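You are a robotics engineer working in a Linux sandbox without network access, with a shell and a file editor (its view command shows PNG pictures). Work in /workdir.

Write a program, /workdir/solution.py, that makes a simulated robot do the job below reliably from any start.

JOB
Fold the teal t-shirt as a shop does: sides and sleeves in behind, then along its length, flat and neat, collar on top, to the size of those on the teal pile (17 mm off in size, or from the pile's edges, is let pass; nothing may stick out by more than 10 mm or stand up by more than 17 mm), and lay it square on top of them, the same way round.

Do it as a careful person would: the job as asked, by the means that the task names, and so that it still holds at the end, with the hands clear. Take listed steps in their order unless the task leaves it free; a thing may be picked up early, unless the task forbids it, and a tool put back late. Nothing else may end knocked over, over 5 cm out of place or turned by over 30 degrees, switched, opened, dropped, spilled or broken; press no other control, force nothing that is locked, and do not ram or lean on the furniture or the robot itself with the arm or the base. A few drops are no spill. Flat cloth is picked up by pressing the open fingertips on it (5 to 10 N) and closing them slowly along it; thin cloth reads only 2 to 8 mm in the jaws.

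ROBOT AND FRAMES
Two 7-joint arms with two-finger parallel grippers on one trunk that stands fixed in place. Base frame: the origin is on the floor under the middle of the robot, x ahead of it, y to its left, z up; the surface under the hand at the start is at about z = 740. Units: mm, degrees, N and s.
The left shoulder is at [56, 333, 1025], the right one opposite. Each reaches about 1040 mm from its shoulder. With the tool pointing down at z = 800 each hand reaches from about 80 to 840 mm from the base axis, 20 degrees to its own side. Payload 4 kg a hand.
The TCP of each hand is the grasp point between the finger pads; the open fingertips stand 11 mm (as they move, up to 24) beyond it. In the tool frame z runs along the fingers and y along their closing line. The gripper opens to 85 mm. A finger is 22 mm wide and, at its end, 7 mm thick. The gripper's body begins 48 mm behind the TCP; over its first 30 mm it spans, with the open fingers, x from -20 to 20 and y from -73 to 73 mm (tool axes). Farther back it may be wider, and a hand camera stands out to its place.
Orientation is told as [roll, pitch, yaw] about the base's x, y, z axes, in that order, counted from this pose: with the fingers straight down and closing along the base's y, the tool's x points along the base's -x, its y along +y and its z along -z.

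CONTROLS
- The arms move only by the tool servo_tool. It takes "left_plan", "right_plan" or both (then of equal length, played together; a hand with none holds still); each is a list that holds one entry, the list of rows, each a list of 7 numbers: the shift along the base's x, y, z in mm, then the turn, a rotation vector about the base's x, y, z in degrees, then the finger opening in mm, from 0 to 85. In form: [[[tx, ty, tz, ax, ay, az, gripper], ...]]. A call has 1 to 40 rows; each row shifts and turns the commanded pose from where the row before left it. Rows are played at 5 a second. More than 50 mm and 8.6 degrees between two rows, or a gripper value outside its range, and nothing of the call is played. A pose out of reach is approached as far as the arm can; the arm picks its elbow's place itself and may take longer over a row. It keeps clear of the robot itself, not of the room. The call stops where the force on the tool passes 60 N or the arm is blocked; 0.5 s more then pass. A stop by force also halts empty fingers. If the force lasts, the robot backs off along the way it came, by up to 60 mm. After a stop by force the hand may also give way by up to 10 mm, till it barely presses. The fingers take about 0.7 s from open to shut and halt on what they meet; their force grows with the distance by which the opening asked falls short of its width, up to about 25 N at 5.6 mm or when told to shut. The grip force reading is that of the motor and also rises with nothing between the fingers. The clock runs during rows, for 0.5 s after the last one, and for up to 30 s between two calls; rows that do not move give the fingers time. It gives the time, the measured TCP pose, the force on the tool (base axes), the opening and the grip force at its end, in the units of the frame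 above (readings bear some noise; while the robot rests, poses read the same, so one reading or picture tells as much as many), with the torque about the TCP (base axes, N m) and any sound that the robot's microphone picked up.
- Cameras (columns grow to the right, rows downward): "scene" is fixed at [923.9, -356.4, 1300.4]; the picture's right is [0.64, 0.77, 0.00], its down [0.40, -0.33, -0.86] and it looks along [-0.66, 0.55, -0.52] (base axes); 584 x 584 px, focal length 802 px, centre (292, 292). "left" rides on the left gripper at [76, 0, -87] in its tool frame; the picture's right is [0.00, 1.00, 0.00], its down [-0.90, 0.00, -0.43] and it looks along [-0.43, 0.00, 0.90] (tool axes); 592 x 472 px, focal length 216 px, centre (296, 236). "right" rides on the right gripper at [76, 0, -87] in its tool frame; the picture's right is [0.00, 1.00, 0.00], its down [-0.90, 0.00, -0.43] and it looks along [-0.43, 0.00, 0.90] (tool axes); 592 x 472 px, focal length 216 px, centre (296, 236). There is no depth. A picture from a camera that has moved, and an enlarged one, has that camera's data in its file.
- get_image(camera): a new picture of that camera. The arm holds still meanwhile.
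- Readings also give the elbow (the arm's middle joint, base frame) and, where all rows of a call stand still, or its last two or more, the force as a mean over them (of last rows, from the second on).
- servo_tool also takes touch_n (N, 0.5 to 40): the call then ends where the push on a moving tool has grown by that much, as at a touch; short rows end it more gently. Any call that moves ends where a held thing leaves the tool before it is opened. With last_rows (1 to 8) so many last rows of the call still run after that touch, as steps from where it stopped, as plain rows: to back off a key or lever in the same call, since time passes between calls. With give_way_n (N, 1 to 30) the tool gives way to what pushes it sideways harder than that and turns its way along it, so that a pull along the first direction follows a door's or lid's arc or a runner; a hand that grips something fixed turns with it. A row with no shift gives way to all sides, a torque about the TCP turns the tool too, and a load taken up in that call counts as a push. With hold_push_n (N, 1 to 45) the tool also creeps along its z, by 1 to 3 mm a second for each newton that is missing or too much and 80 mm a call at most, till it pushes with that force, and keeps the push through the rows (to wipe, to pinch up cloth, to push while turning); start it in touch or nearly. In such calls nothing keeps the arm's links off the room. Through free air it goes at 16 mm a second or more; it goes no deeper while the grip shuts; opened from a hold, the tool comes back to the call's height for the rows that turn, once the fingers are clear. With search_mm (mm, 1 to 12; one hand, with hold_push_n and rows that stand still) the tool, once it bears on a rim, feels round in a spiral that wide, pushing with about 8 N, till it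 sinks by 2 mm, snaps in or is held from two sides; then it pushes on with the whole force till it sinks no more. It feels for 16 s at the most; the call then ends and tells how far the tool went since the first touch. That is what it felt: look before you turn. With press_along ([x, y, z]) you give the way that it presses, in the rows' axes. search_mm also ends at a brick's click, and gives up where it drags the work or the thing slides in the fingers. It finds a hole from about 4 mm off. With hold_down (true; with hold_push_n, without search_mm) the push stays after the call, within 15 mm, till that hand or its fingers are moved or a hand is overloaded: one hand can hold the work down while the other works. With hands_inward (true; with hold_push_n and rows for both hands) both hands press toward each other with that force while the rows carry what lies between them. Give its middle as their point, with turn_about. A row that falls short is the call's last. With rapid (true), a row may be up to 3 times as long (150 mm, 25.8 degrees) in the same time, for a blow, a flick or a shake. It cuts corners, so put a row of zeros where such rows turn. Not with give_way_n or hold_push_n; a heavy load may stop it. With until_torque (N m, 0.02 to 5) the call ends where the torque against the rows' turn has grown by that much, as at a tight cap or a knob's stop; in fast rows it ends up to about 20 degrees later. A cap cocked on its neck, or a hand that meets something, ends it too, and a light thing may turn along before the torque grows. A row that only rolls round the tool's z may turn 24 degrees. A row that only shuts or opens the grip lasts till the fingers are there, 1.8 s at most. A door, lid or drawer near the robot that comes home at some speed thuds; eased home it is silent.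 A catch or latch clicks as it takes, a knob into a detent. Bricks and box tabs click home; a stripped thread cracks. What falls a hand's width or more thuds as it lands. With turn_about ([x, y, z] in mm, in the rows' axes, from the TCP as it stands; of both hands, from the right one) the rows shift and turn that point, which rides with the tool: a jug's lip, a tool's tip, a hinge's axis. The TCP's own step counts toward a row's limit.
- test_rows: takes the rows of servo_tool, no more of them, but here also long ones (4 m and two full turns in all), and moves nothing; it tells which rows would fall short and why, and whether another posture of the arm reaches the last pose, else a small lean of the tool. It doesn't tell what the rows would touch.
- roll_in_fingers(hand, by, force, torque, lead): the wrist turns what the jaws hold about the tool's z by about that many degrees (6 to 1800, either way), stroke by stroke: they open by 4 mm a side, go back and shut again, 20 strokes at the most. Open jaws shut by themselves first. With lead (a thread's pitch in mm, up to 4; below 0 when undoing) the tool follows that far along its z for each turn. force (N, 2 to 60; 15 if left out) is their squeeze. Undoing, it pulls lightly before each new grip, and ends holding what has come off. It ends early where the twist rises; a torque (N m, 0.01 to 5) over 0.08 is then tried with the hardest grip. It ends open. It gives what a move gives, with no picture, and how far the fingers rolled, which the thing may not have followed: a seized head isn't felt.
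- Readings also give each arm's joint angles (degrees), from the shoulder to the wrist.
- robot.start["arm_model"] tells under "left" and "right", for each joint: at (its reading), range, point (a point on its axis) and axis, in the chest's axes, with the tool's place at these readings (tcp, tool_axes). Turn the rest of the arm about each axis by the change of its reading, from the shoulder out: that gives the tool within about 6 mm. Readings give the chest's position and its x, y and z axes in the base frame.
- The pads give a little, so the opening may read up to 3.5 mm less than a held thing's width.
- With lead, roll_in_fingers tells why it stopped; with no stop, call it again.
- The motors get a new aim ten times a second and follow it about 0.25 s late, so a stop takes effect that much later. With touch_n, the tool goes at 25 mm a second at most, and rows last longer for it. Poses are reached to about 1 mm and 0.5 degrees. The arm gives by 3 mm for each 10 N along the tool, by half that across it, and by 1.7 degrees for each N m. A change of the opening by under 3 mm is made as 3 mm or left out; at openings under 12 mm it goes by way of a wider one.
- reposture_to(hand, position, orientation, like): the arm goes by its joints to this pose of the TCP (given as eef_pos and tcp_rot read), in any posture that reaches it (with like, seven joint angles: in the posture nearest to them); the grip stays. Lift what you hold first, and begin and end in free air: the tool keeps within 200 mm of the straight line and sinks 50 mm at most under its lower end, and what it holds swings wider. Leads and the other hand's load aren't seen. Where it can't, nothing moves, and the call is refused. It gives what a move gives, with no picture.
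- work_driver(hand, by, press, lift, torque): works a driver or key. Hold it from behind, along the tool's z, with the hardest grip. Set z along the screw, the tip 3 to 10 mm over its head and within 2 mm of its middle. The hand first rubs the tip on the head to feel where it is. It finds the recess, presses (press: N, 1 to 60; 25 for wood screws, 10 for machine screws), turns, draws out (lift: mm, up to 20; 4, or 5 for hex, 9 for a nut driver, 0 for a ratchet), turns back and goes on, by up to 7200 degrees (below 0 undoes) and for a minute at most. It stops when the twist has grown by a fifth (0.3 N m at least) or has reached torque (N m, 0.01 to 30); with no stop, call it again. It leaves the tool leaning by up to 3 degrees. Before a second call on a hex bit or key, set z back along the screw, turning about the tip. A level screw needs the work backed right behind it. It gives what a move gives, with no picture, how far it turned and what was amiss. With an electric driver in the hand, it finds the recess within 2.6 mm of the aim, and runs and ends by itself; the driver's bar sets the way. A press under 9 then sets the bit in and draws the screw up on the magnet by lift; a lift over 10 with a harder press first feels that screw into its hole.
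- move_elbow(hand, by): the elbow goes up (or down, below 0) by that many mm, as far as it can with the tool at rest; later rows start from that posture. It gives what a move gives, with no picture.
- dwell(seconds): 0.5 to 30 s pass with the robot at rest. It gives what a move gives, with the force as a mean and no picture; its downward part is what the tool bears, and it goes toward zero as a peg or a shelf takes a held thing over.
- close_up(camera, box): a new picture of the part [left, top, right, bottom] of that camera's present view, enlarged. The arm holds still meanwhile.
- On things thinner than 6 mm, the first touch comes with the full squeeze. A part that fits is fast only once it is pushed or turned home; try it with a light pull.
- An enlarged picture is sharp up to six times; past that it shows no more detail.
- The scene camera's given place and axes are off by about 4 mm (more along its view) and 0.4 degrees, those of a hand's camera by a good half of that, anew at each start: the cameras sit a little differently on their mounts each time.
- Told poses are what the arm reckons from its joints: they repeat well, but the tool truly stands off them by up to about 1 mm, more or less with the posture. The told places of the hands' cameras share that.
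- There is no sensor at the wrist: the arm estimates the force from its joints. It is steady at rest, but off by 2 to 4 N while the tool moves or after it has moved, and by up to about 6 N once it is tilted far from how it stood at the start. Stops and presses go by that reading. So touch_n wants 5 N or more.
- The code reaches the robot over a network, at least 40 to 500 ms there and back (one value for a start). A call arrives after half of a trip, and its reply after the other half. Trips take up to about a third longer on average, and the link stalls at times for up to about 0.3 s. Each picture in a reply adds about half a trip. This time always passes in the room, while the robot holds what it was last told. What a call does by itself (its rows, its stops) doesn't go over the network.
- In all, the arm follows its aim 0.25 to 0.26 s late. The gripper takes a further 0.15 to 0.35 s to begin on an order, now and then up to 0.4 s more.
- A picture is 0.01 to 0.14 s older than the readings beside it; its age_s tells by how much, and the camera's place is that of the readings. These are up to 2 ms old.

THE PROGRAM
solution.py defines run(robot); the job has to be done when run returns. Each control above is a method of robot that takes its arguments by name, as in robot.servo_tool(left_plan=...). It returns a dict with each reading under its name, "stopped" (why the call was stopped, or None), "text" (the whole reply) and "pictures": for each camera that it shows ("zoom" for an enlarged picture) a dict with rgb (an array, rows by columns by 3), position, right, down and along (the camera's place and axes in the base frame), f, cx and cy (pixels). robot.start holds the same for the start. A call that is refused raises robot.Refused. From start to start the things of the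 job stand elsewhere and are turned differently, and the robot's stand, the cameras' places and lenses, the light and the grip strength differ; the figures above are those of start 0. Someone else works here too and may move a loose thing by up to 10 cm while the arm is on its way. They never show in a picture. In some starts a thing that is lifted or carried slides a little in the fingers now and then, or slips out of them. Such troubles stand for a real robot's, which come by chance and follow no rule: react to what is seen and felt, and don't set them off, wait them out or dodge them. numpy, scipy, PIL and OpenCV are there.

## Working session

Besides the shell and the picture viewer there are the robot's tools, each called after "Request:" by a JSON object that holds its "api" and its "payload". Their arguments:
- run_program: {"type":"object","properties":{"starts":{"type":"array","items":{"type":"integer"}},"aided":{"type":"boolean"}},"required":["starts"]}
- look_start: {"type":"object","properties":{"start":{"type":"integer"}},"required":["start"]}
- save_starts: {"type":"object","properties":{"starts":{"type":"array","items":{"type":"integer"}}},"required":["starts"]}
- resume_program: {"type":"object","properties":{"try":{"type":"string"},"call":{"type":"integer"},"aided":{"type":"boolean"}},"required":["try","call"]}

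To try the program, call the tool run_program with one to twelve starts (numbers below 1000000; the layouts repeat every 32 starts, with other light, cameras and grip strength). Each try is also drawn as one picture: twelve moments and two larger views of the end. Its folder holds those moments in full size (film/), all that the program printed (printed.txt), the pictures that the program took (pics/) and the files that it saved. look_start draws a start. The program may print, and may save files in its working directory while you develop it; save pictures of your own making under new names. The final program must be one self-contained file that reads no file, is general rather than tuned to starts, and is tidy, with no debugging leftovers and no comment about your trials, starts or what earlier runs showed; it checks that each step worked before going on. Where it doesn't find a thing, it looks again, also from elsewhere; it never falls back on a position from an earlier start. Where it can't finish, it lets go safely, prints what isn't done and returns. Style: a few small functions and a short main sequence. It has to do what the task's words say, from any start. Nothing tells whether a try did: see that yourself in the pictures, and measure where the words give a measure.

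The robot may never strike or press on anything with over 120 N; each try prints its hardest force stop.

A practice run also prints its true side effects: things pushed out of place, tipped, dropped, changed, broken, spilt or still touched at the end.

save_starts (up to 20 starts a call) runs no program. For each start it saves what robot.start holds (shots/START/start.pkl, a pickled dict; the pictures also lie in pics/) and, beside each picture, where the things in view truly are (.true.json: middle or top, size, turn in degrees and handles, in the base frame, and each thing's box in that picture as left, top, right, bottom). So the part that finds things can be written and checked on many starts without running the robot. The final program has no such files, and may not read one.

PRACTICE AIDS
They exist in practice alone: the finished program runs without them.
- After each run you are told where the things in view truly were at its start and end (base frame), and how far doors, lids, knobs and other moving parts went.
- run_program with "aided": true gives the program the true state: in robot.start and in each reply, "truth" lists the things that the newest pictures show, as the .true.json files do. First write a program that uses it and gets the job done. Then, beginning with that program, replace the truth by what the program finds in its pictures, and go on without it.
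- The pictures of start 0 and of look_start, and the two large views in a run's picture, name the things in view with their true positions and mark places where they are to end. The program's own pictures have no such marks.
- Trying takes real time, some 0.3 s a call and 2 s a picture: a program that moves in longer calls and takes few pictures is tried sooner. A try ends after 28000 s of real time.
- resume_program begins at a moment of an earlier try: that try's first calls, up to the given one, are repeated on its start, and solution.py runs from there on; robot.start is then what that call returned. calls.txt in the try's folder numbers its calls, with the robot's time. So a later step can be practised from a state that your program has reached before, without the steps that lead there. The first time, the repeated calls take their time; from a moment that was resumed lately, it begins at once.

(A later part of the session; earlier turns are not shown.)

```bash
cd /workdir && wc -l dev/*.py && cat dev/core.py
```

```text
   170 dev/base.py
   602 dev/core.py
   418 dev/core_013.py
   512 dev/core_018.py
    25 dev/e1.py
    28 dev/e2.py
    41 dev/e3.py
    18 dev/e4.py
    46 dev/e5.py
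    15 dev/e6.py
    44 dev/fake.py
    77 dev/hooks.py
   189 dev/lib.py
    51 dev/m1.py
   103 dev/m2.py
    92 dev/m3.py
    49 dev/m4.py
    58 dev/m5.py
    53 dev/m6.py
    32 dev/r1.py
    27 dev/r2.py
    11 dev/sum.py
    97 dev/t.py
    40 dev/tab.py
    17 dev/tips.py
    41 dev/tools.py
    17 dev/v.py
    24 dev/w.py
    30 dev/y.py
    13 dev/z.py
  2940 total
"""Fold the teal t-shirt as a shop does and lay it square on the pile.

Places on the table are complex numbers x + iy (base frame, mm); heights count from the table top.
"""
from collections import namedtuple

import cv2
import numpy as np
from scipy.spatial import cKDTree
from scipy.spatial.transform import Rotation as Rot

HANDS = ("left", "right")
SIGN = {"left": 1, "right": -1}
SHOULDER = {"left": 58 + 333j, "right": 58 - 333j}
SHOULDER_Z, UPPER_ARM, FOREARM, HAND = 1025, 421, 314, 309
TABLE_Z, PILE_HEIGHT = 740, 62
OPEN, JAWS = 85, 30
LENGTH, WIDTH = 226, 170

# Half outline of a shirt on the pile: along it toward the collar + i * across.
COLLAR = [-16, -12 + 28j, 49j, -12 + 62j, -27 + 95j, -36 + 113j]
FOLDED = [97, 100 + 28j, 108 + 49j, 96 + 61j, 87 + 86j, 70 + 90j, -60 + 85j, -104 + 81j, -109 + 50j, -110]


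class Trouble(Exception):
    """A step did not work."""


class Frame(namedtuple("Frame", "origin axis")):
    """A place and a unit direction on the table."""

    def __call__(self, local):
        return self.origin + self.axis * local

    def local(self, place):
        return (place - self.origin) / self.axis


Grip = namedtuple("Grip", "place side lean out", defaults=[0])


def unit(degrees):
    return np.exp(1j * np.radians(degrees))


def heading(vector):
    return np.degrees(np.angle(vector))


def wrap(degrees):
    return (degrees + 180) % 360 - 180


def xy(places):
    return np.stack([np.real(places), np.imag(places)], -1)


# ---------------------------------------------------------------- arms
# A pose: x, y and height of the fingertips, heading of the camera's side, lean (x, y), opening.

def tool_turn(side, lean):
    return Rot.from_rotvec([lean.imag, -lean.real, 0], degrees=True) * Rot.from_euler("z", side + 180, degrees=True)


def tcp(pose):
    """The TCP's position and turn at a pose."""
    turn = tool_turn(pose[3], complex(*pose[4:6]))
    x, y, z = turn.apply(np.diag([-1, 1, -1]))
    length = np.interp(pose[6], [20, 40, 60, 85], [24.2, 22.5, 18.7, 10.7])
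    drop = -z[2] * length + 11 * abs(x[2]) + (pose[6] / 2 + 7) * abs(y[2])
    tip = z * length - x * 11 * np.clip(4 * x[2], -1, 1)
    return np.array([pose[0] - tip[0], pose[1] - tip[1], TABLE_Z + pose[2] + drop]), turn


def strain(hand, pose):
    """How far a pose lies outside the arm's easy range; 0 within it."""
    position, turn = tcp(pose)
    fingers = turn.apply([0, 0, -1])
    wrist = position - HAND * fingers - [*xy(SHOULDER[hand]), SHOULDER_Z]
    d = np.linalg.norm(wrist)
    if not 290 < d < 700:
        return max(d - 700, 290 - d) + 1
    along = (UPPER_ARM ** 2 - FOREARM ** 2 + d * d) / (2 * d)
    up = np.array([0, 0, 1]) - wrist * wrist[2] / d ** 2
    elbow = wrist * along / d + up / np.linalg.norm(up) * np.sqrt(UPPER_ARM ** 2 - along ** 2)
    return max(0, np.degrees(np.arccos((wrist - elbow) @ fingers / FOREARM)) - 106)


def pose(hand, place, height, opening, side, lean=0, level=False):
    """The reachable pose nearest to the wished lean. If level, it leans only across the jaws' closing line."""
    way = unit(side if level else heading(place - SHOULDER[hand]))
    leans = lean + np.array(sorted(range(-60, 90, 3), key=abs)) * way
    return min((np.array([*xy(place), height, side, *xy(lean), opening]) for lean in leans if abs(lean) < 88),
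               key=lambda p: strain(hand, p))


def rows_between(start, goal, count):
    steps = [tcp(start + (goal - start) * i / count) for i in range(count + 1)]
    return np.array([[*(b[0] - a[0]), *(b[1] * a[1].inv()).as_rotvec(degrees=True), goal[6]]
                     for a, b in zip(steps, steps[1:])])


class Arms:
    """The robot with its newest readings."""

    def __init__(self, robot):
        self.robot, self.state = robot, dict(robot.start)
        self.opening = {h: OPEN if self.state[h + "_finger_gap"] > 60 else JAWS if self.state[h + "_finger_gap"] > 20 else 0 for h in HANDS}

    def call(self, tool, **arguments):
        reply = getattr(self.robot, tool)(**arguments)
        self.state.update(reply)
        return reply

    def play(self, rows, **options):
        self.opening.update({h: r[-1][6] for h, r in rows.items()})
        return self.call("servo_tool", **{h + "_plan": [np.array(r, float).tolist()] for h, r in rows.items()}, **options)

    def here(self, hand):
        """The hand's present pose; its heading counts on past half a turn, as the wrist does."""
        position = np.array(self.state[hand + "_eef_pos"])
        turn = Rot.from_euler("xyz", self.state[hand + "_tcp_rot"], degrees=True)
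        fingers = turn.apply([0, 0, -1])
        lean = unit(heading(complex(*fingers[:2]))) * np.degrees(np.arccos(np.clip(-fingers[2], -1, 1)))
        side = heading(complex(*(tool_turn(-180, lean).inv() * turn).apply([-1, 0, 0])[:2]))
        wrist = self.state[hand + "_joint angles"][6] * (-1 if hand == "left" else 1)
        about = heading(complex(*position[:2]) - SHOULDER[hand]) + wrist
        result = np.array([0, 0, 0, about + wrap(side - about), *xy(lean), self.opening[hand]])
        result[:3] = position - tcp(result)[0]
        return result

    def place(self, hand):
        return complex(*self.here(hand)[:2])

    def move(self, ways, step=45, **options):
        """Take the hands together through their lists of poses; tell why they were stopped, if so."""
        start, rows = {h: self.here(h) for h in ways}, {h: [] for h in ways}
        for goals in zip(*ways.values()):
            goal = dict(zip(ways, goals))
            for count in range(1, 200):
                part = {h: rows_between(start[h], goal[h], count) for h in ways}
                every = np.vstack(list(part.values()))
                if np.linalg.norm(every[:, :3], axis=1).max() < step and np.linalg.norm(every[:, 3:6], axis=1).max() < 8.4:
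                    break
            for h in ways:
                rows[h] += part[h].tolist()
            start = goal
        for i in range(0, len(rows[h]), 40):
            stopped = self.play({h: rows[h][i:i + 40] for h in ways}, **options)["stopped"]
            if stopped:
                return stopped

    def rise(self, hands, by):
        self.move({h: [self.here(h) + [0, 0, by, 0, 0, 0, 0]] for h in hands})

    def picture(self, hand):
        return self.call("get_image", camera=hand)["pictures"][hand]


# ---------------------------------------------------------------- seeing

def pixels(picture, places, height):
    ray = np.concatenate([xy(places), np.full((*np.shape(places), 1), TABLE_Z + height)], -1) - picture["position"]
    depth = np.maximum(ray @ picture["along"], 1)
    return [(picture[c] - .5 + picture["f"] * (ray @ picture[axis]) / depth).astype(np.float32)
            for c, axis in (("cx", "right"), ("cy", "down"))]


def colours(picture, places, height):
    """The colours seen at a grid of places; black where the fingers or the picture's rim hide them."""
    rgb = cv2.GaussianBlur(picture["rgb"].astype(np.float32), (0, 0), .6)
    rgb[262:, :222] = rgb[262:, 370:] = rgb[370:] = 0
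    return cv2.remap(rgb, *pixels(picture, places, height), cv2.INTER_LINEAR)


def grid(frame, half, pitch):
    steps = np.arange(-half, half + 1, pitch)
    return frame(steps[:, None] + 1j * steps)


def inks(rgb):
    """Masks of the teal cloth and of its pink and yellow print, with the table taken as grey."""
    light = rgb.sum(-1)
    table = np.median(rgb[light >= np.percentile(light[light > 0], 55)], axis=0)
    r, g, b = np.moveaxis(rgb / table + .01, -1, 0)
    teal = (2 * r < .68 * (g + b)) & (g > .75 * b) & (g > .15)
    pink = (r > 1.25 * g) & (b > 1.08 * g) & (r > .4)
    yellow = (g > 1.45 * b) & (r > g) & (r > .5)
    return teal, pink | yellow


def contours(mask):
    mask = cv2.morphologyEx(mask.astype(np.uint8), cv2.MORPH_OPEN, np.ones((3, 3)))
    found = cv2.findContours(mask, cv2.RETR_EXTERNAL, cv2.CHAIN_APPROX_NONE)[0]
    return sorted((c for c in found if cv2.contourArea(c) > 2500), key=cv2.contourArea, reverse=True)


def along(points, pitch):
    """Evenly spaced points round a polygon."""
    ring = np.append(points, points[0])
    way = np.append(0, np.cumsum(abs(np.diff(ring))))
    return np.interp(np.arange(0, way[-1], pitch), way, ring)


def mirrored(half):
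    return along(np.append(half, np.conj(half[-2:0:-1])), 6)


def fit(model, edge, headings=range(0, 360, 30)):
    """The frame in which a model outline lies best on an edge, and their mean distance."""
    tree, best = cKDTree(xy(edge)), (None, np.inf)
    for angle in headings:
        frame = Frame(edge.mean() - unit(angle) * model.mean(), unit(angle))
        for reach in np.geomspace(80, 6, 45):
            distance, index = tree.query(xy(frame(model)))
            weights = (1 + (distance / reach) ** 2) ** -2
            ours, theirs = np.average(model, weights=weights), np.average(edge[index], weights=weights)
            axis = unit(heading(np.sum(weights * (edge[index] - theirs) * np.conj(model - ours))))
            frame = Frame(theirs - axis * ours, axis)
        best = min(best, (frame, np.minimum(distance, 20).mean()), key=lambda b: b[1])
    return best


def sharpest_corners(edge):
    """Grips just inside the two sharpest corners of an outline that lie well apart."""
    edge = along(edge, 2)
    ahead, behind = (np.roll(edge, k) - edge for k in (-16, 16))
    turn = heading(ahead / -behind)
    turn *= np.sign(turn.sum())
    first = turn.argmax()
    second = np.where(abs(edge - edge[first]) > 130, turn, -180).argmax()
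    return [edge[i] + d * unit(heading(ahead[i] + behind[i])) for i, d in zip(sorted((first, second), key=lambda i: -edge[i].imag), (21, 18))]


def strongest_border(pictures, origin, headings, half, distances):
    """The straight border, bright to dark as seen from the origin, as a frame that points across it."""
    best = (-1, None)
    for angle in headings:
        places = origin + unit(angle) * (distances[:, None] + 1j * np.linspace(-half, half, 41))
        drops = []
        for picture in pictures:
            light = colours(picture, places, 0).mean(-1)
            seen = np.roll(light, -3, 0)[3:] > 0
            drops.append(np.clip(np.log((light[:-3] + 5) / (light[3:] + 5)), -.5, .5) * seen)
        score = np.max(drops, 0).mean(1)
        best = max(best, (score.max(), Frame(origin + unit(angle) * distances[score.argmax() + 2], unit(angle))), key=lambda b: b[0])
    return best[1]


def look_pose(hand, place, height, side=0):
    return pose(hand, place - 60 * unit(side), height - 110, OPEN, side, 9 * unit(side), True)


def rest_pose(hand):
    return pose(hand, 400 + 1j * SHOULDER[hand].imag, 380, OPEN, 0, 9, True)


def look(arms, hand, place, height, side=0):
    other = HANDS[hand == "left"]
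    arms.move({hand: [look_pose(hand, place, height, side)], other: [rest_pose(other)]})
    if other == "right" and arms.state["right_elbow"][1] < -390:
        arms.call("move_elbow", hand=other, by=150)
    return arms.picture(hand)


def cloth(picture, centre, height, pile=None):
    """The outline of the teal thing nearest to a place, the pile left out, and whether its print shows."""
    places = grid(Frame(centre, 1), 390, 1.5)
    teal, ink = inks(colours(picture, places, height))
    if pile:
        hidden = np.zeros(picture["rgb"].shape[:2], np.uint8)
        rim = np.vstack([np.stack(pixels(picture, pile(mirrored(FOLDED) * 1.13), z), -1) for z in (0, PILE_HEIGHT)])
        cv2.fillConvexPoly(hidden, cv2.convexHull(rim.round().astype(np.int32)), 1)
        teal &= cv2.remap(hidden, *pixels(picture, places, height), cv2.INTER_NEAREST) == 0
    found = contours(teal)
    if not found:
        raise Trouble("no teal cloth in view")
    nearest = max(found, key=lambda c: cv2.pointPolygonTest(c, (len(places) / 2,) * 2, True))
    inside = cv2.fillConvexPoly(np.zeros(teal.shape, np.uint8), cv2.convexHull(nearest), 1) > 0
    ink &= inside
    mask = cv2.morphologyEx((teal & inside | ink).astype(np.uint8), cv2.MORPH_CLOSE, cv2.getStructuringElement(cv2.MORPH_ELLIPSE, (11, 11)))
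    columns, rows = contours(mask)[0][:, 0].T
    return places[rows, columns], ink.sum() > 200


def find_pile(arms, place, side):
    edge, _ = cloth(look(arms, "right", place, 430, side), place, PILE_HEIGHT - 9)
    return fit(mirrored(FOLDED), edge[abs(edge - place) < 200])


def survey(arms):
    """Find the table's front and left edges, the pile and the loose shirt."""
    for hand in HANDS:
        goal = pose(hand, 380 + .75j * SHOULDER[hand].imag, 440, OPEN, 0, 6, True)
        position, turn = tcp(goal)
        arms.call("reposture_to", hand=hand, position=position.tolist(),
                  orientation=turn.as_euler("xyz", degrees=True).tolist(), like=[15, 5, 0, 95, 0, 75, -15])
    pictures = [arms.picture(h) for h in HANDS]
    places = grid(Frame(500, 1), 900, 5)
    things = []
    for picture in pictures[::-1]:
        teal = inks(colours(picture, places, 40))[0].astype(np.uint8)
        mask = cv2.morphologyEx(cv2.medianBlur(teal, 3), cv2.MORPH_CLOSE, np.ones((11, 11)))
        depth = 5 * cv2.distanceTransform(mask, cv2.DIST_L2, 5)
        while True:
            for place in things:
                depth[abs(places - place) < 170] = 0
            if depth.max() < 35:
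                break
            things.append(places.flat[depth.argmax()])
    if len(things) < 2:
        raise Trouble("the shirt and the pile are not both in view")
    things = sorted(things[:2], key=np.imag)
    front = strongest_border(pictures, things[1], np.arange(120, 241.), 350, np.arange(120, 480, 3.))
    table = Frame(front.origin, -front.axis)
    left = strongest_border(pictures, table(120), [heading(table.axis) + 90], 90, np.arange(200, 900, 3.))
    return table, left, things


def extreme(edge, direction):
    return edge[(edge * np.conj(direction)).real.argmax()]


def side_at(edge, s, k):
    """Where an outline's left (k = 1) or right side lies at a place along it."""
    return k * (k * edge.imag[abs(edge.real - s) <= max(4, abs(edge.real - s).min())]).max()


def end_at(edge, t, way):
    """Where an outline's far (way = 1) or near end lies at a place across it."""
    return side_at(1j * np.conj(edge), t, way)


def corner(edge, way, k, back, inset):
    """A place just inside an outline's corner."""
    t = side_at(edge, extreme(edge, way + k * 1j).real - way * back, k) - k * inset
    s = end_at(edge, t - 8 * k, way) - way * back
    return s + 1j * (side_at(edge, s, k) - k * inset)


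def middle(edge, s):
    return s + .5j * (side_at(edge, s, 1) + side_at(edge, s, -1))


def collar_frame(edge, work):
    """The frame of a shirt that lies with its collar toward the robot: from between the neck's peaks to the hem."""
    local = work.local(edge)
    hem = middle(local, local.real.max() - 45)
    body = local[abs(local.imag - hem.imag) < 125]
    line = -np.append(np.conj(COLLAR[:0:-1]), COLLAR)
    model = along(np.append(line, line[-2:0:-1]), 5)
    neck = fit(model, body[body.real < body.real.min() + 45], (-10, 10))[0].origin
    return Frame(work(neck), work.axis * unit(heading(hem - neck)))


# ---------------------------------------------------------------- handling cloth

def holds(arms, hand):
    return arms.state[hand + "_finger_gap"] > .6


def press(arms, openings, height, force):
    """Lower the fingertips from a height till they bear on the table."""
    arms.play({h: [[0, 0, (10 - height) / 3, 0, 0, 0, gap]] * 3 + [[.02, 0, 0, 0, 0, 0, gap]] * 7 for h, gap in openings.items()},
              hold_push_n=force, press_along=[0, 0, -1])


def jaw_rows(gaps, out):
    """Rows that take the jaws through these openings while the finger opposite to `out` stays in place."""
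    return [[*xy(out * (b - a) / 2 + .02), 0, 0, 0, 0, b] for a, b in zip(gaps, gaps[1:])]


def pinch(arms, grips, height=22, opening=JAWS):
    """Press the open fingertips on the cloth and shut them along it; an empty hand tries again."""
    if len(grips) > 1 and abs(grips["left"].place - grips["right"].place) < 100:
        raise Trouble("the grips are too close together")

    def above(hand, z, gap):
        place, side, lean, out = grips[hand]
        return pose(hand, place + out * gap / 2, z, gap, side, lean, level=True)

    arms.move({h: [above(h, z, opening) for z in (height + 100, height)] for h in grips})
    empty = list(grips)
    for gap in (opening, opening + 10, opening + 20):
        press(arms, dict.fromkeys(empty, gap), height, 7)
        gaps = [*np.linspace(gap, 13, 6), 0, 0, 0, 0] if any(grips[h].out for h in empty) else [gap] + [0] * 5
        arms.play({h: jaw_rows(gaps, grips[h].out) for h in empty}, hold_push_n=7, press_along=[0, 0, -1])
        arms.rise(empty, 12)
        peek(arms, empty)
        empty = [h for h in grips if not holds(arms, h)]
        if not empty:
            return
        arms.move({h: [above(h, height, gap + 10)] * 4 for h in empty})
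    raise Trouble("the fingers did not catch the cloth")


def let_go(arms, hands, opening=JAWS, back=35):
    """Open the jaws where they are, draw them back off the cloth and lift them."""
    ways = {}
    for hand in hands:
        here = arms.here(hand)
        here[6] = opening
        step = -tcp(here)[1].apply([0, 0, -back])
        ways[hand] = [here] * 4 + [here + [*step, 0, 0, 0, 0], here + [*step[:2], 110, 0, 0, 0, 0]]
    arms.move(ways)


def unfold_jaws(arms, outs, opening, wipe):
    """Open the outer fingers, smooth the held edges down with the inner ones and lift the hands."""
    gaps = [6, *np.linspace(14, opening, 5), opening]
    arms.play({h: jaw_rows(gaps, out) + [[*xy(out * wipe / 3), 3, 0, 0, 0, opening]] * 3 + [[0, 0, 35, 0, 0, 0, opening]] * 3 for h, out in outs.items()})
    for _ in range(3):
        if not arms.state["stopped"]:
            break
        say("NOTE redo", arms.state["stopped"][:60])
        arms.play({h: [[0, 0, 0, 0, 0, 0, opening]] * 2 + [[0, 0, 35, 0, 0, 0, opening]] * 3 for h in outs})


def together(*steps):
    return {h: [step[h] for step in steps] for h in steps[0]}


def pair(frame, s, z, half, tilt=0, inward=0, turn=0, upright=90):
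    """Poses of both shut hands, side by side on a frame's axis; the right one leans no more than upright allows."""
    leans = {"left": tilt - 1j * inward, "right": tilt + 1j * min(inward, upright)}
    return {h: pose(h, frame(s + 1j * half * k), z, 0, heading(frame.axis) - turn * k, leans[h] * frame.axis) for h, k in SIGN.items()}


def side_grip(frame, place, k, inward=5, turn=0, tilt=10, sweep=0):
    """Jaws astride the left (k = 1) or right side of the cloth."""
    return Grip(frame(place), heading(frame.axis) - turn * k, (tilt - 1j * inward * k) * frame.axis, sweep * 1j * k * frame.axis)


def sideways(frame):
    return {h: 1j * k * frame.axis for h, k in SIGN.items()}


def stretch(arms, frame, half, turn):
    """Lift what both hands hold and draw them apart till it is taut; tell half their distance."""
    arms.rise(HANDS, 300)
    arms.move(together(pair(frame, 240, 450, half, 24, 8, turn)))
    arms.move(together(pair(frame, 240, 450, 240, 24, 8, turn)), step=5.1, touch_n=5)
    return abs(arms.place("left") - arms.place("right")) / 2 - 5


def open_heap(arms, work, places):
    """Lift the heap by two corners and draw it down toward the robot."""
    places = dict(zip(HANDS, sorted(places, key=lambda p: -work.local(p).imag)))
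    grips = {}
    for hand, other in zip(HANDS, HANDS[::-1]):
        side, across, tilt = heading(places[hand] - SHOULDER[hand]), places[other] - places[hand], 18
        if abs(across) < 210:
            side, tilt = heading(across) + np.clip(wrap(side - heading(across)), -45, 45), 24
        grips[hand] = Grip(places[hand], side, tilt * unit(side))
    pinch(arms, grips, 26)
    half = stretch(arms, work, max(abs(across) / 2 - 10, 100), 18)
    arms.move(together(*(pair(work, s, z, half, 22, 8, 18) for s, z in ((480, 370), (400, 275), (145, 22), (100, 5)))))
    let_go(arms, HANDS)


def spread(arms, work, edge):
    """Lift the shirt by its far corners and draw it down away from the robot."""
    places = {h: corner(edge, 1, k, 14, 10) for h, k in SIGN.items()}
    pinch(arms, {h: side_grip(work, places[h], k) for h, k in SIGN.items()}, 22, 36)
    half = stretch(arms, work, abs(places["left"] - places["right"]) / 2 - 15, 0)
    way = ((-20, 460, 10), (-20, 440, 10), (50, 350, 10), (375, 25, 30), (425, 5, 30))
    arms.move(together(*(pair(work, s, z, half, 15, inward) for s, z, inward in way)))
    let_go(arms, HANDS)


def turn_over(arms, grips, goals, course):
    """Carry what the hands hold to their goals; the course lists the share of the way, the height and the share of the turn."""
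    ways = {h: [] for h in grips}
    for hand in grips:
        a, b = grips[hand], goals[hand]
        for way, height, turn in course:
            lean = a.lean + (b.lean - a.lean) * turn - 10 * a.out * np.sin(np.pi * turn)
            ways[hand].append(pose(hand, a.place + (b.place - a.place) * way, height * abs(b.place - a.place) + 8 * way, 0, a.side + (b.side - a.side) * turn, lean))
    arms.move(ways, step=30)


def side_grips(shirt, edge, far):
    """Grips on one side's hem corner, for the hand of that side, and on its cuff, for the other."""
    k, near = SIGN[far], HANDS[far == "left"]
    hem = corner(edge, 1, k, 14, 10)
    s = np.clip(extreme(edge[edge.real < 200], 1j * k).real + 10, 115, 140)
    cuff = s + 1j * (side_at(edge, s, k) - 12 * k)
    say("side", k, hem, cuff)
    return {far: side_grip(shirt, hem, k), near: Grip(shirt(cuff), heading(shirt.axis) + 25 * k, 25 * unit(25 * k) * shirt.axis)}


def drag(arms, grips, by):
    """Draw the shirt over the table by what the hands hold; tell where they are then."""
    moved = {h: grip._replace(place=grip.place + by) for h, grip in grips.items()}
    arms.move({h: [pose(h, grip.place, 14, 0, grip.side, grip.lean)] for h, grip in moved.items()}, step=20)
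    return moved


def free_sleeve(arms, shirt, edge):
    """Draw the shirt to the left, so that its right sleeve unrolls from under it."""
    grips = side_grips(shirt, edge, "left")
    pinch(arms, grips, 28, 38)
    drag(arms, grips, 70j * shirt.axis)
    unfold_jaws(arms, dict.fromkeys(HANDS, 1j * shirt.axis), 34, 10)


def fold_side(arms, shirt, edge, far, pull=0):
    """Fold one side with its sleeve over the back."""
    k, near = SIGN[far], HANDS[far == "left"]
    grips = side_grips(shirt, edge, far)
    hem, cuff = (shirt.local(grips[h].place) for h in (far, near))
    pinch(arms, grips, 28, 38)
    if pull:
        grips = drag(arms, grips, 1j * k * pull * shirt.axis)
        shirt = Frame(shirt(1j * k * pull), shirt.axis)
    goals = {far: side_grip(shirt, np.conj(hem) + 1j * k * (WIDTH + V["hem"]), k, -25),
             near: Grip(shirt(np.conj(cuff) + V["ds"] + 1j * k * (WIDTH + V["cuff"])), heading(shirt.axis) - V["yaw"] * k, (15 + V["cl"] * 1j * k) * shirt.axis)}
    turn_over(arms, grips, goals, ((.07, .21, .07), (.25, .36, .25), (.5, .42, .5), (.75, .36, .75), (.93, .21, .93), (1, 0, 1)))
    if V["sw"] is None:
        let_go(arms, HANDS)
    else:
        unfold_jaws(arms, dict.fromkeys(HANDS, -1j * k * shirt.axis), 34, V["sw"])


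def fold_length(arms, strip, edge):
    """Roll the collar's half over on the hem's, so low that the sleeves stay between the two."""
    end, bite = end_at(edge, 0, 1) + V["over"], V["bite1"]
    places = {h: 38 + 1j * (side_at(edge, 45, k) - bite * k) for h, k in SIGN.items()}
    half = abs(places["left"] - places["right"]) / 2 + 4
    grips = {h: side_grip(strip, places[h], k, 12, 155, -20, 1) for h, k in SIGN.items()}
    goals = {h: side_grip(strip, end + 1j * half * k, k, 24, 0, 20) for h, k in SIGN.items()}
    say("length", end, *places.values())
    pinch(arms, grips, 32, bite + 20)
    H = V["H"]
    lag = lambda z: 1 - (185 - np.sqrt(185 ** 2 - z * z)) / 400
    turn_over(arms, grips, goals, ((.02, .07, .15), (.07, .125, .45), (.17, .16, .75), (.3, .17, 1), (.6, (65 + H) / 800, 1), (.85, H / 400, 1)))
    for h in HANDS:
        arms.picture(h)
    turn_over(arms, grips, goals, ((lag(H), (H - 8) / 400, 1), (lag(H / 2), (H / 2 - 8) / 400, 1), (1, .01, 1)))
    unfold_jaws(arms, sideways(strip), 36, V["wipe1"])


def strip_frame(edge, about):
    """The frame of a shirt with its sides folded in: from the collar along its middle."""
    local = about.local(edge)
    a, b = (np.median([middle(local, s).imag for s in np.linspace(*span, 9)]) * 1j + np.mean(span) for span in ((45, 130), (290, 400)))
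    line = Frame(about(a), about.axis * unit(heading(b - a)))
    return Frame(line(line.local(edge).real.min()), line.axis)


def packet_frame(edge, about):
    """The frame at the middle of a folded shirt, with its length and width."""
    local = about.local(edge)
    near, far = local.real.min(), local.real.max()
    a, b = middle(local, near + 35), middle(local, far - 55)
    frame = Frame(about(a), about.axis * unit(heading(b - a)))
    local = frame.local(edge)
    near, far = local.real.min(), local.real.max()
    width = np.mean([side_at(local, s, 1) - side_at(local, s, -1) for s in np.linspace(near + 30, far - 50, 5)])
    return Frame(frame((near + far) / 2), frame.axis), far - near, width


def stack(arms, packet, edge, pile):
    """Take all layers at both sides of the open end, lift the packet and draw it down on the pile."""
    top, bite, sweep = PILE_HEIGHT, V["bite2"], V["sweep"]
    s, gap = edge.real.max() - V["gs"], bite + 15
    # the inner finger starts `bite` inside the edge
    places = {h: s + 1j * (side_at(edge, s - 10, k) - k * (bite - gap * (1 - sweep) / 2)) for h, k in SIGN.items()}
    say("all layers", *places.values())
    pinch(arms, {h: side_grip(packet, places[h], k, V["lean"], 0, 20, sweep) for h, k in SIGN.items()}, 38, gap)
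    half = abs(arms.place("left") - arms.place("right")) / 2
    held = Frame(packet(sum(places.values()) / 2), packet.axis)
    hang = s - edge.real.min()
    arms.move(together(*(pair(held, x, z, half, 20, 22) for x, z in ((-8, 45), (-22, 80)))), step=30)
    arms.move(together(pair(held, -22, 80, half + 30, 20, 22)), step=3.1, touch_n=5)
    half = abs(arms.place("left") - arms.place("right")) / 2 - V["ease"]
    say("NOTE half", half)
    for h in HANDS:
        arms.picture(h)
    lift = ((-60, 130, 15), (-140, hang + 20, 10), (-170, top + hang + 35, 5))
    arms.move(together(*(pair(held, x, z, half, tilt, 22) for x, z, tilt in lift)), step=30)
    scene(arms, held(-170), 170, 170)
    arms.call("move_elbow", hand="right", by=150)
    goal = Frame(pile(1j * sum(places.values()).imag / 2), pile.axis)
    arms.move(together(pair(Frame(goal(0) + 100j, pile.axis), -100, top + hang + 35, half, 0, 22, 0, 10)), step=35)
    arms.call("move_elbow", hand="right", by=150)
    near = s - hang
    lay = ((near - V["drag"], hang + 35, 0), (near - V["drag"], hang - 5, 0), (near + 25, hang - 55, 5), (s - 18, 45, 18), (s + 4, V["lz"], 20))
    arms.move(together(*(pair(goal, x, top + z, half, tilt, 22, 0, 10) for x, z, tilt in lay)), step=25)
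    unfold_jaws(arms, sideways(pile), 40, V["wipe2"])


def pat(arms, frame, places, base):
    """Press the cloth flat at these places with the right hand's open fingertips."""
    for place in places:
        arms.move({"right": [pose("right", frame(place), base + 48, 60, heading(frame.axis), 0, True)]})
        press(arms, {"right": 60}, 48, 12)
        for _ in range(3):
            here = arms.here("right")
            here[2] = base + 48
            if not arms.move({"right": [here]}):
                break
```

```bash
cd /workdir && cat dev/hooks.py dev/v.py dev/r2.py dev/m6.py dev/mk.sh dev/sum.py dev/y.py dev/fake.py
```

```text
# ================================================================ dev hooks
import time
T0 = time.time()
LOG = open("log.txt", "w")
V = {}
KEYS = @KEYS@


def say(*a):
    print(*[(f"{x.real:.0f},{x.imag:.0f}" if isinstance(x, complex) else f"{x:.1f}" if isinstance(x, float) else x) for x in a], file=LOG, flush=True)


def start_no(robot):
    p = np.array(robot.start["left_eef_pos"])
    return KEYS[min(KEYS, key=lambda k: np.linalg.norm(p - k))]


_call = Arms.call
NCALL = [0]


def call(self, tool, **a):
    rep = _call(self, tool, **a)
    NCALL[0] += 1
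    s = self.state
    i = lambda v: ",".join(f"{x:.0f}" for x in v)
    if tool not in ("get_image", "close_up"):
        def one(h):
            q = self.here(h)
            return f"{h[0].upper()} {i(q[:4])},t{np.hypot(*q[4:6]):.0f} F{i(s[h+'_wrist_force'])} g{s[h+'_finger_gap']}/{s[h+'_gripper_force']:.0f} e{s[h+'_elbow'][1]:.0f}"
        say(f"{NCALL[0]}[{s['clock']:.0f}|{time.time()-T0:.0f}]", *(one(h) for h in HANDS if h + "_plan" in a or a.get("hand") == h), "STOP " + str(s["stopped"])[:60] if s["stopped"] else "",
            *[l[:170] for l in s["text"].split("\n") if "reach" in l or "sound" in l or "clear" in l])
    return rep


Arms.call = call


def shot(arms, hand, picture, centre, r, tag="", z=0):
    u, v = pixels(picture, centre + r * np.array([1 + 1j, 1 - 1j, -1 + 1j, -1 - 1j]), z)
    box = np.clip([[u.min(), v.min()], [u.max(), v.max()]], 0, [592, 472]).astype(int)
    arms.call("close_up", camera=hand, box=box.ravel().tolist())
    t = [t for t in arms.state.get("truth") or [] if t["name"] == "teal t-shirt"]
    say("  SHOT", NCALL[0], tag, *([np.array(t[0]["own_corners"] + [t[0]["neck"]]).astype(int).tolist(), t[0]["top_z"], t[0]["lies_open"]] if t else []))
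    if t and tag.startswith(("packet", "laid", "patted")):
        c = np.array(t[0]["corners"])[:, :2] @ [1, 1j]
        say("  RECT", *abs(c - np.roll(c, 1)), *c)


def scene(arms, centre, r=150, z=20):
    if not V.get("scene"):
        return
    pic = arms.robot.start.get("pictures", {}).get("scene") or (SCENE[0] if SCENE else arms.picture("scene"))
    SCENE[:] = [pic]
    u, v = pixels(pic, np.array([centre]), z)
    k = r * 802 / np.linalg.norm([*xy(centre), 740 + z] - pic["position"])
    box = [int(np.clip(x, 0, 584)) for x in (u[0] - k, v[0] - k, u[0] + k, v[0] + k)]
    if box[2] - box[0] > 40 and box[3] - box[1] > 40:
        arms.call("close_up", camera="scene", box=box)


SCENE = []


def peek(arms, hands):
    if V.get("peek"):
        for h in hands:
            arms.call("close_up", camera=h, box=[206, 230, 386, 374])


def run(robot):
    try:
        main(robot)
    except Exception as e:
        import traceback; say(traceback.format_exc()); print("EXC", repr(e)[:80])

STARTS = [0, 2, 4, 7, 9, 13, 15, 19, 22, 25, 26, 28]
NAMES = "sw ds cuff H bite2 sweep ease lz wipe2"
TABLE = [
    (0, 0, 30, 55, 42, .6, 3, 22, 0),
    (15, 15, 30, 70, 42, .3, 8, 22, 0),
    (0, 15, 38, 85, 42, 0, 3, 22, 12),
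    (15, 0, 38, 55, 46, 0, 8, 16, 0),
    (0, 0, 38, 70, 46, .3, 3, 16, 12),
    (15, 15, 38, 85, 42, .6, 8, 22, 12),
    (0, 15, 30, 55, 46, .3, 8, 22, 12),
    (15, 0, 30, 70, 42, 0, 3, 22, 0),
    (0, 0, 30, 85, 46, .3, 8, 16, 0),
    (15, 15, 30, 55, 42, .3, 3, 16, 12),
    (0, 15, 38, 70, 42, .6, 8, 28, 0),
    (15, 0, 38, 85, 46, 0, 3, 28, 0),
]


def finish(arms, strip, edge, pile, side):
    fold_length(arms, strip, edge)
    pic = look(arms, "left", strip(330), 440, side)
    shot(arms, "left", pic, strip(345), 170, "packet", 18)
    edge = cloth(pic, strip(330), 14, pile)[0]
    packet, length, width = packet_frame(edge, strip)
    q = packet.local(edge)
    say("NOTE P", f"{length:.0f}x", *[f"{side_at(q, s, 1) - side_at(q, s, -1):.0f}" for s in (-85, -20, 55)])
    stack(arms, packet, packet.local(edge), pile)

    def result(tag):
        pic = look(arms, "right", pile.origin, 430, side)
        shot(arms, "right", pic, pile.origin, 170, tag, 70)
        t = [t for t in arms.state.get("truth") or [] if t["name"].startswith("folded")]
        now = pile
        if t:
            t = max(t, key=lambda t: t["centre"][2])
            now = Frame(complex(*t["centre"][:2]), unit(t["yaw"] + 90))
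        q = now.local(cloth(pic, pile.origin, 73)[0])
        d = pile.local(now.origin)
        say("NOTE", tag[0].upper(), f"{q.real.min():.0f}..{q.real.max():.0f}", *[f"{side_at(q, s, 1):.0f}/{-side_at(q, s, -1):.0f}" for s in (-85, -20, 55)], f"pile{d.real:+.0f}{d.imag:+.0f}")
    result("laid")
    pat(arms, pile, V.get("pats", [-85 + 45j, -85 - 45j, 55 - 50j, 55 + 50j, -15 + 40j, -15 - 40j]), PILE_HEIGHT)
    result("patted")
    scene(arms, pile(0), 150, 70)


def main(robot):
    arms = Arms(robot)
    n = start_no(robot)
    i = STARTS.index(n)
    V.update(scene=1, yaw=-10, over=-6, bite1=20, gs=58, drag=0, cl=45, hem=33, wipe1=0, lean=16)
    V.update(dict(zip(NAMES.split(), TABLE[i])))
    say({k: V[k] for k in NAMES.split()})
    table, left, things = survey(arms)
    side = heading(table.axis)
    pile, err = find_pile(arms, things[0], side)
    say("pile", pile.origin, heading(pile.axis), err)
    robot_at = table.local(0)
    t = max(robot_at.imag, table.local(pile(mirrored(FOLDED))).imag.max() + 255)
    t = min(t, table.local(left.origin).imag - 300)
    work = Frame(table(max(25, robot_at.real + 290) + 1j * t), table.axis)
    say("work", work.origin)
    pic = look(arms, "left", things[1], 420, side)
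    edge, _ = cloth(pic, things[1], 12, pile)
    open_heap(arms, work, sharpest_corners(edge))

    def view(tag, z=5):
        pic = look(arms, "left", work(225), 540, side)
        edge, face = cloth(pic, work(225), z, pile)
        shot(arms, "left", pic, work(225), 270, f"{tag} face {face}")
        return edge

    spread(arms, work, work.local(view("lay1")))
    edge = view("lay2")
    shirt = collar_frame(edge, work)
    say("shirt", shirt.origin, heading(shirt.axis))
    free_sleeve(arms, shirt, shirt.local(edge))
    work = Frame(work(60j), work.axis)
    edge = view("lay3")
    shirt = collar_frame(edge, work)
    work = Frame(work(-60j), work.axis)
    fold_side(arms, shirt, shirt.local(edge), "right", 80)
    shirt = Frame(shirt(-80j), shirt.axis)
    edge = view("side1", 9)
    q = shirt.local(edge)
    a, b = (s + 1j * side_at(q, s, -1) for s in (70, 370))
    say("right edge", a, b)
    line = Frame(shirt(a), shirt.axis * unit(heading(b - a)))
    shirt = Frame(line(-70 + .5j * WIDTH), line.axis)
    fold_side(arms, shirt, shirt.local(edge), "left")
    pile, err = find_pile(arms, pile.origin, side)
    say("pile", pile.origin, heading(pile.axis), err)
    edge = view("side2", 9)
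    q = shirt.local(edge)
    say("widths", *[f"{side_at(q, s, 1):.0f}/{side_at(q, s, -1):.0f}" for s in (45, 100, 160, 220, 300, 390)], q.real.min(), q.real.max())
    strip = strip_frame(edge, shirt)
    finish(arms, strip, strip.local(edge), pile, side)
#!/bin/bash
# mk.sh main.py -> solution.py with dev hooks
cd /workdir; python3 - "$1" <<'P'
import sys,pickle
K={tuple(int(round(x)) for x in pickle.load(open(f'shots/{s}/start.pkl','rb'))['left_eef_pos']):s for s in range(32)}
open('solution.py','w').write(open('dev/core.py').read()+open('dev/hooks.py').read().replace('@KEYS@',repr(K))+open(sys.argv[1]).read())
P
python3 -m py_compile solution.py
import sys,glob,re
for r in sorted(glob.glob(f'/workdir/runs/{sys.argv[1]}_*'),key=lambda r:int(r.split('start')[-1])):
    L=open(r+'/log.txt').read().split('\n')
    out=[r.split('start')[-1], re.sub(r"['{} ]","",L[0])]
    for l in L:
        if l.startswith('widths'): out.append('W '+' '.join(str(int(x.split('/')[0])-int(x.split('/')[1])) for x in l.split()[1:7]))
        elif 'SHOT' in l and any(t in l for t in ('side2','packet','laid','patted')): out.append('z'+l.split()[-2][:3])
        elif l.startswith('END'): out.append('E '+' '.join(f'{float(x):.0f}' for x in l.split()[1:]))
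        elif 'STOP' in l and 'force on the tool ch' not in l and 'held thing' not in l: out.append('!'+l.split('[')[0]+l.split('STOP')[1][18:70])
        elif l.startswith('NOTE'): out.append(l[5:])
    print(' | '.join(out))
# y.py <try> <tags> [size] [starts]: SHOT pictures with these tags; one column per start, one row per tag ("hang" etc: the n-th scene zoom as s0, s1)
import sys; sys.path.insert(0,'/workdir/dev')
from tools import *
runs=sorted(glob.glob('/workdir/runs/'+sys.argv[1]+'_*'),key=lambda r:int(r.split('start')[-1]))
if len(sys.argv)>4: runs=[r for r in runs if r.split('start')[-1] in sys.argv[4].split(',')]
N=int(sys.argv[3]); tags=sys.argv[2].split(','); W=int(os.environ.get('W',6))
GEO=dict(packet=(758,140),laid=(818,140),patted=(815,140))
cols=[]
for r in runs:
    zs=sorted(glob.glob(r+'/pics/*zoom.png')); meta=[json.load(open(f[:-4]+'.json')) for f in zs]
    sc=json.load(open(r+'/pics/000_scene.json'))['position'] if os.path.exists(r+'/pics/000_scene.json') else [0,0,0]
    scenes=[f for f,m in zip(zs,meta) if np.allclose(m['position'],sc,atol=1)]
    hands=[f for f,m in zip(zs,meta) if f not in scenes and m['position'][2]>1000]
    names=[l.split()[2] for l in open(r+'/log.txt') if 'SHOT' in l]
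    by=dict(zip(names[::-1],hands[::-1])); by.update({f's{i}':f for i,f in enumerate(scenes)})
    col=[]
    for t in tags:
        im=np.zeros((N,N,3),'uint8')
        if t in by:
            c=loadpic(by[t]); h,w=c['rgb'].shape[:2]; im=c['rgb']
            if by[t] not in scenes:
                Z,R=GEO.get(t.rstrip('0123456789'),(745,250)); m=back(c,[w/2,h/2],Z)
                im=ortho(c,Z,(m[0]-R,m[0]+R),(m[1]-R,m[1]+R),R/N)[:2*N,:2*N]
            im=cv2.resize((255*(im/255.)**.75).astype('uint8'),(N,N),interpolation=cv2.INTER_AREA)
        cv2.putText(im,r.split('start')[-1],(3,N-5),0,.45,(255,0,255),1); col.append(im)
    cols.append(col)
B=np.zeros((N,N,3),'uint8'); W=min(W,len(cols)); out=[]
for i in range(0,len(cols),W):
    for k in range(len(tags)): out+=[c[k] for c in cols[i:i+W]]+[B]*(W-len(cols[i:i+W]))
mont(out,W,'/tmp/o.jpg')
# replay-free dry run: kinematic fake robot that checks row limits and prints strain
import sys,pickle,os,glob,json
sys.path.insert(0,'/workdir'); sys.path.insert(0,'/workdir/dev'); os.chdir('/tmp')
import numpy as np, solution as S
from scipy.spatial.transform import Rotation as Rot
from tools import loadpic
class Fake:
    def __init__(s,n):
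        s.start=pickle.load(open(f'/workdir/shots/{n}/start.pkl','rb')); s.st=dict(s.start); s.rows=0
        for h in S.HANDS: s.set(h,*S.tcp(S.rest_pose(h)),85)
        s.start=dict(s.st)
    def set(s,h,p,R,g):
        s.st[h+'_eef_pos']=list(p); s.st[h+'_tcp_rot']=list(R.as_euler('xyz',degrees=True)); s.st[h+'_finger_gap']=max(g,3)
        f=R.apply([0,0,-1]); lean=S.unit(S.heading(complex(*f[:2])))*np.degrees(np.arccos(np.clip(-f[2],-1,1)))
        side=S.heading(complex(*(S.tool_turn(-180,lean).inv()*R).apply([-1,0,0])[:2]))
        w=np.array(p)-309*f; rel=S.wrap(side-S.heading(complex(*w[:2])-S.SHOULDER[h]))
        s.st[h+'_joint angles']=[0]*6+[rel*(-1 if h=='left' else 1)]
        s.rel=max(getattr(s,'rel',0),abs(rel))
    def servo_tool(s,**a):
        s.rel=0
        for h in S.HANDS:
            if h+'_plan' in a:
                rows=np.array(a[h+'_plan'][0]); assert len(rows)<=40
                if 'touch_n' in a: rows=rows[:8]
                for r in rows:
                    assert np.linalg.norm(r[:3])<50 and np.linalg.norm(r[3:6])<8.6
                    s.set(h,np.array(s.st[h+'_eef_pos'])+r[:3],Rot.from_rotvec(r[3:6],degrees=True)*Rot.from_euler('xyz',s.st[h+'_tcp_rot'],degrees=True),r[6])
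        s.st['clock']+=len(rows)/5+.5
        return dict(s.st,stopped='touch' if 'touch_n' in a else None,text=f'reach rel {s.rel:.0f}' if s.rel>150 else '')
    def get_image(s,camera): return dict(s.st,stopped=None,text='',pictures={camera:None})
    move_elbow=close_up=lambda s,**k:dict(s.st,stopped=None,text='')
HALF=[16,12+28j,49j,12+62j,40+128j,105+233j,183+190j,172+152j,425+152j,425]
if __name__=='__main__':
    S.V.update(yaw=-10, over=-6, bite1=20, gs=58, drag=0, cl=45, hem=33, wipe1=0, lean=16); S.V.update(dict(zip(S.NAMES.split(), S.TABLE[int(sys.argv[4])])))
    a=S.Arms(Fake(2)); work=S.Frame(complex(sys.argv[1]),1); pile=S.Frame(complex(sys.argv[2]),S.unit(float(sys.argv[3])))
    flat=S.along(np.append(HALF,np.conj(HALF[-2:0:-1])),2)
    strip=flat.real+1j*np.clip(flat.imag,-85,85)
    sh=S.collar_frame(work(flat*S.unit(3)+15),work); S.say(sh.origin,S.heading(sh.axis))
    S.free_sleeve(a,sh,flat); S.fold_side(a,S.Frame(sh(80j),sh.axis),flat,'right',80); S.fold_side(a,sh,flat,'left')
    st=S.strip_frame(sh(strip),sh)
    S.fold_length(a,st,strip)
    edge=st(350+S.mirrored(S.FOLDED)); p,l,w=S.packet_frame(edge,st); S.say(l,w)
    S.stack(a,p,p.local(edge),pile); S.pat(a,pile,[-85+45j],62)
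    os.system("sed -E 's/ F[-0-9,]+ g[^ ]+ e[-0-9]+//g' /tmp/log.txt")
```

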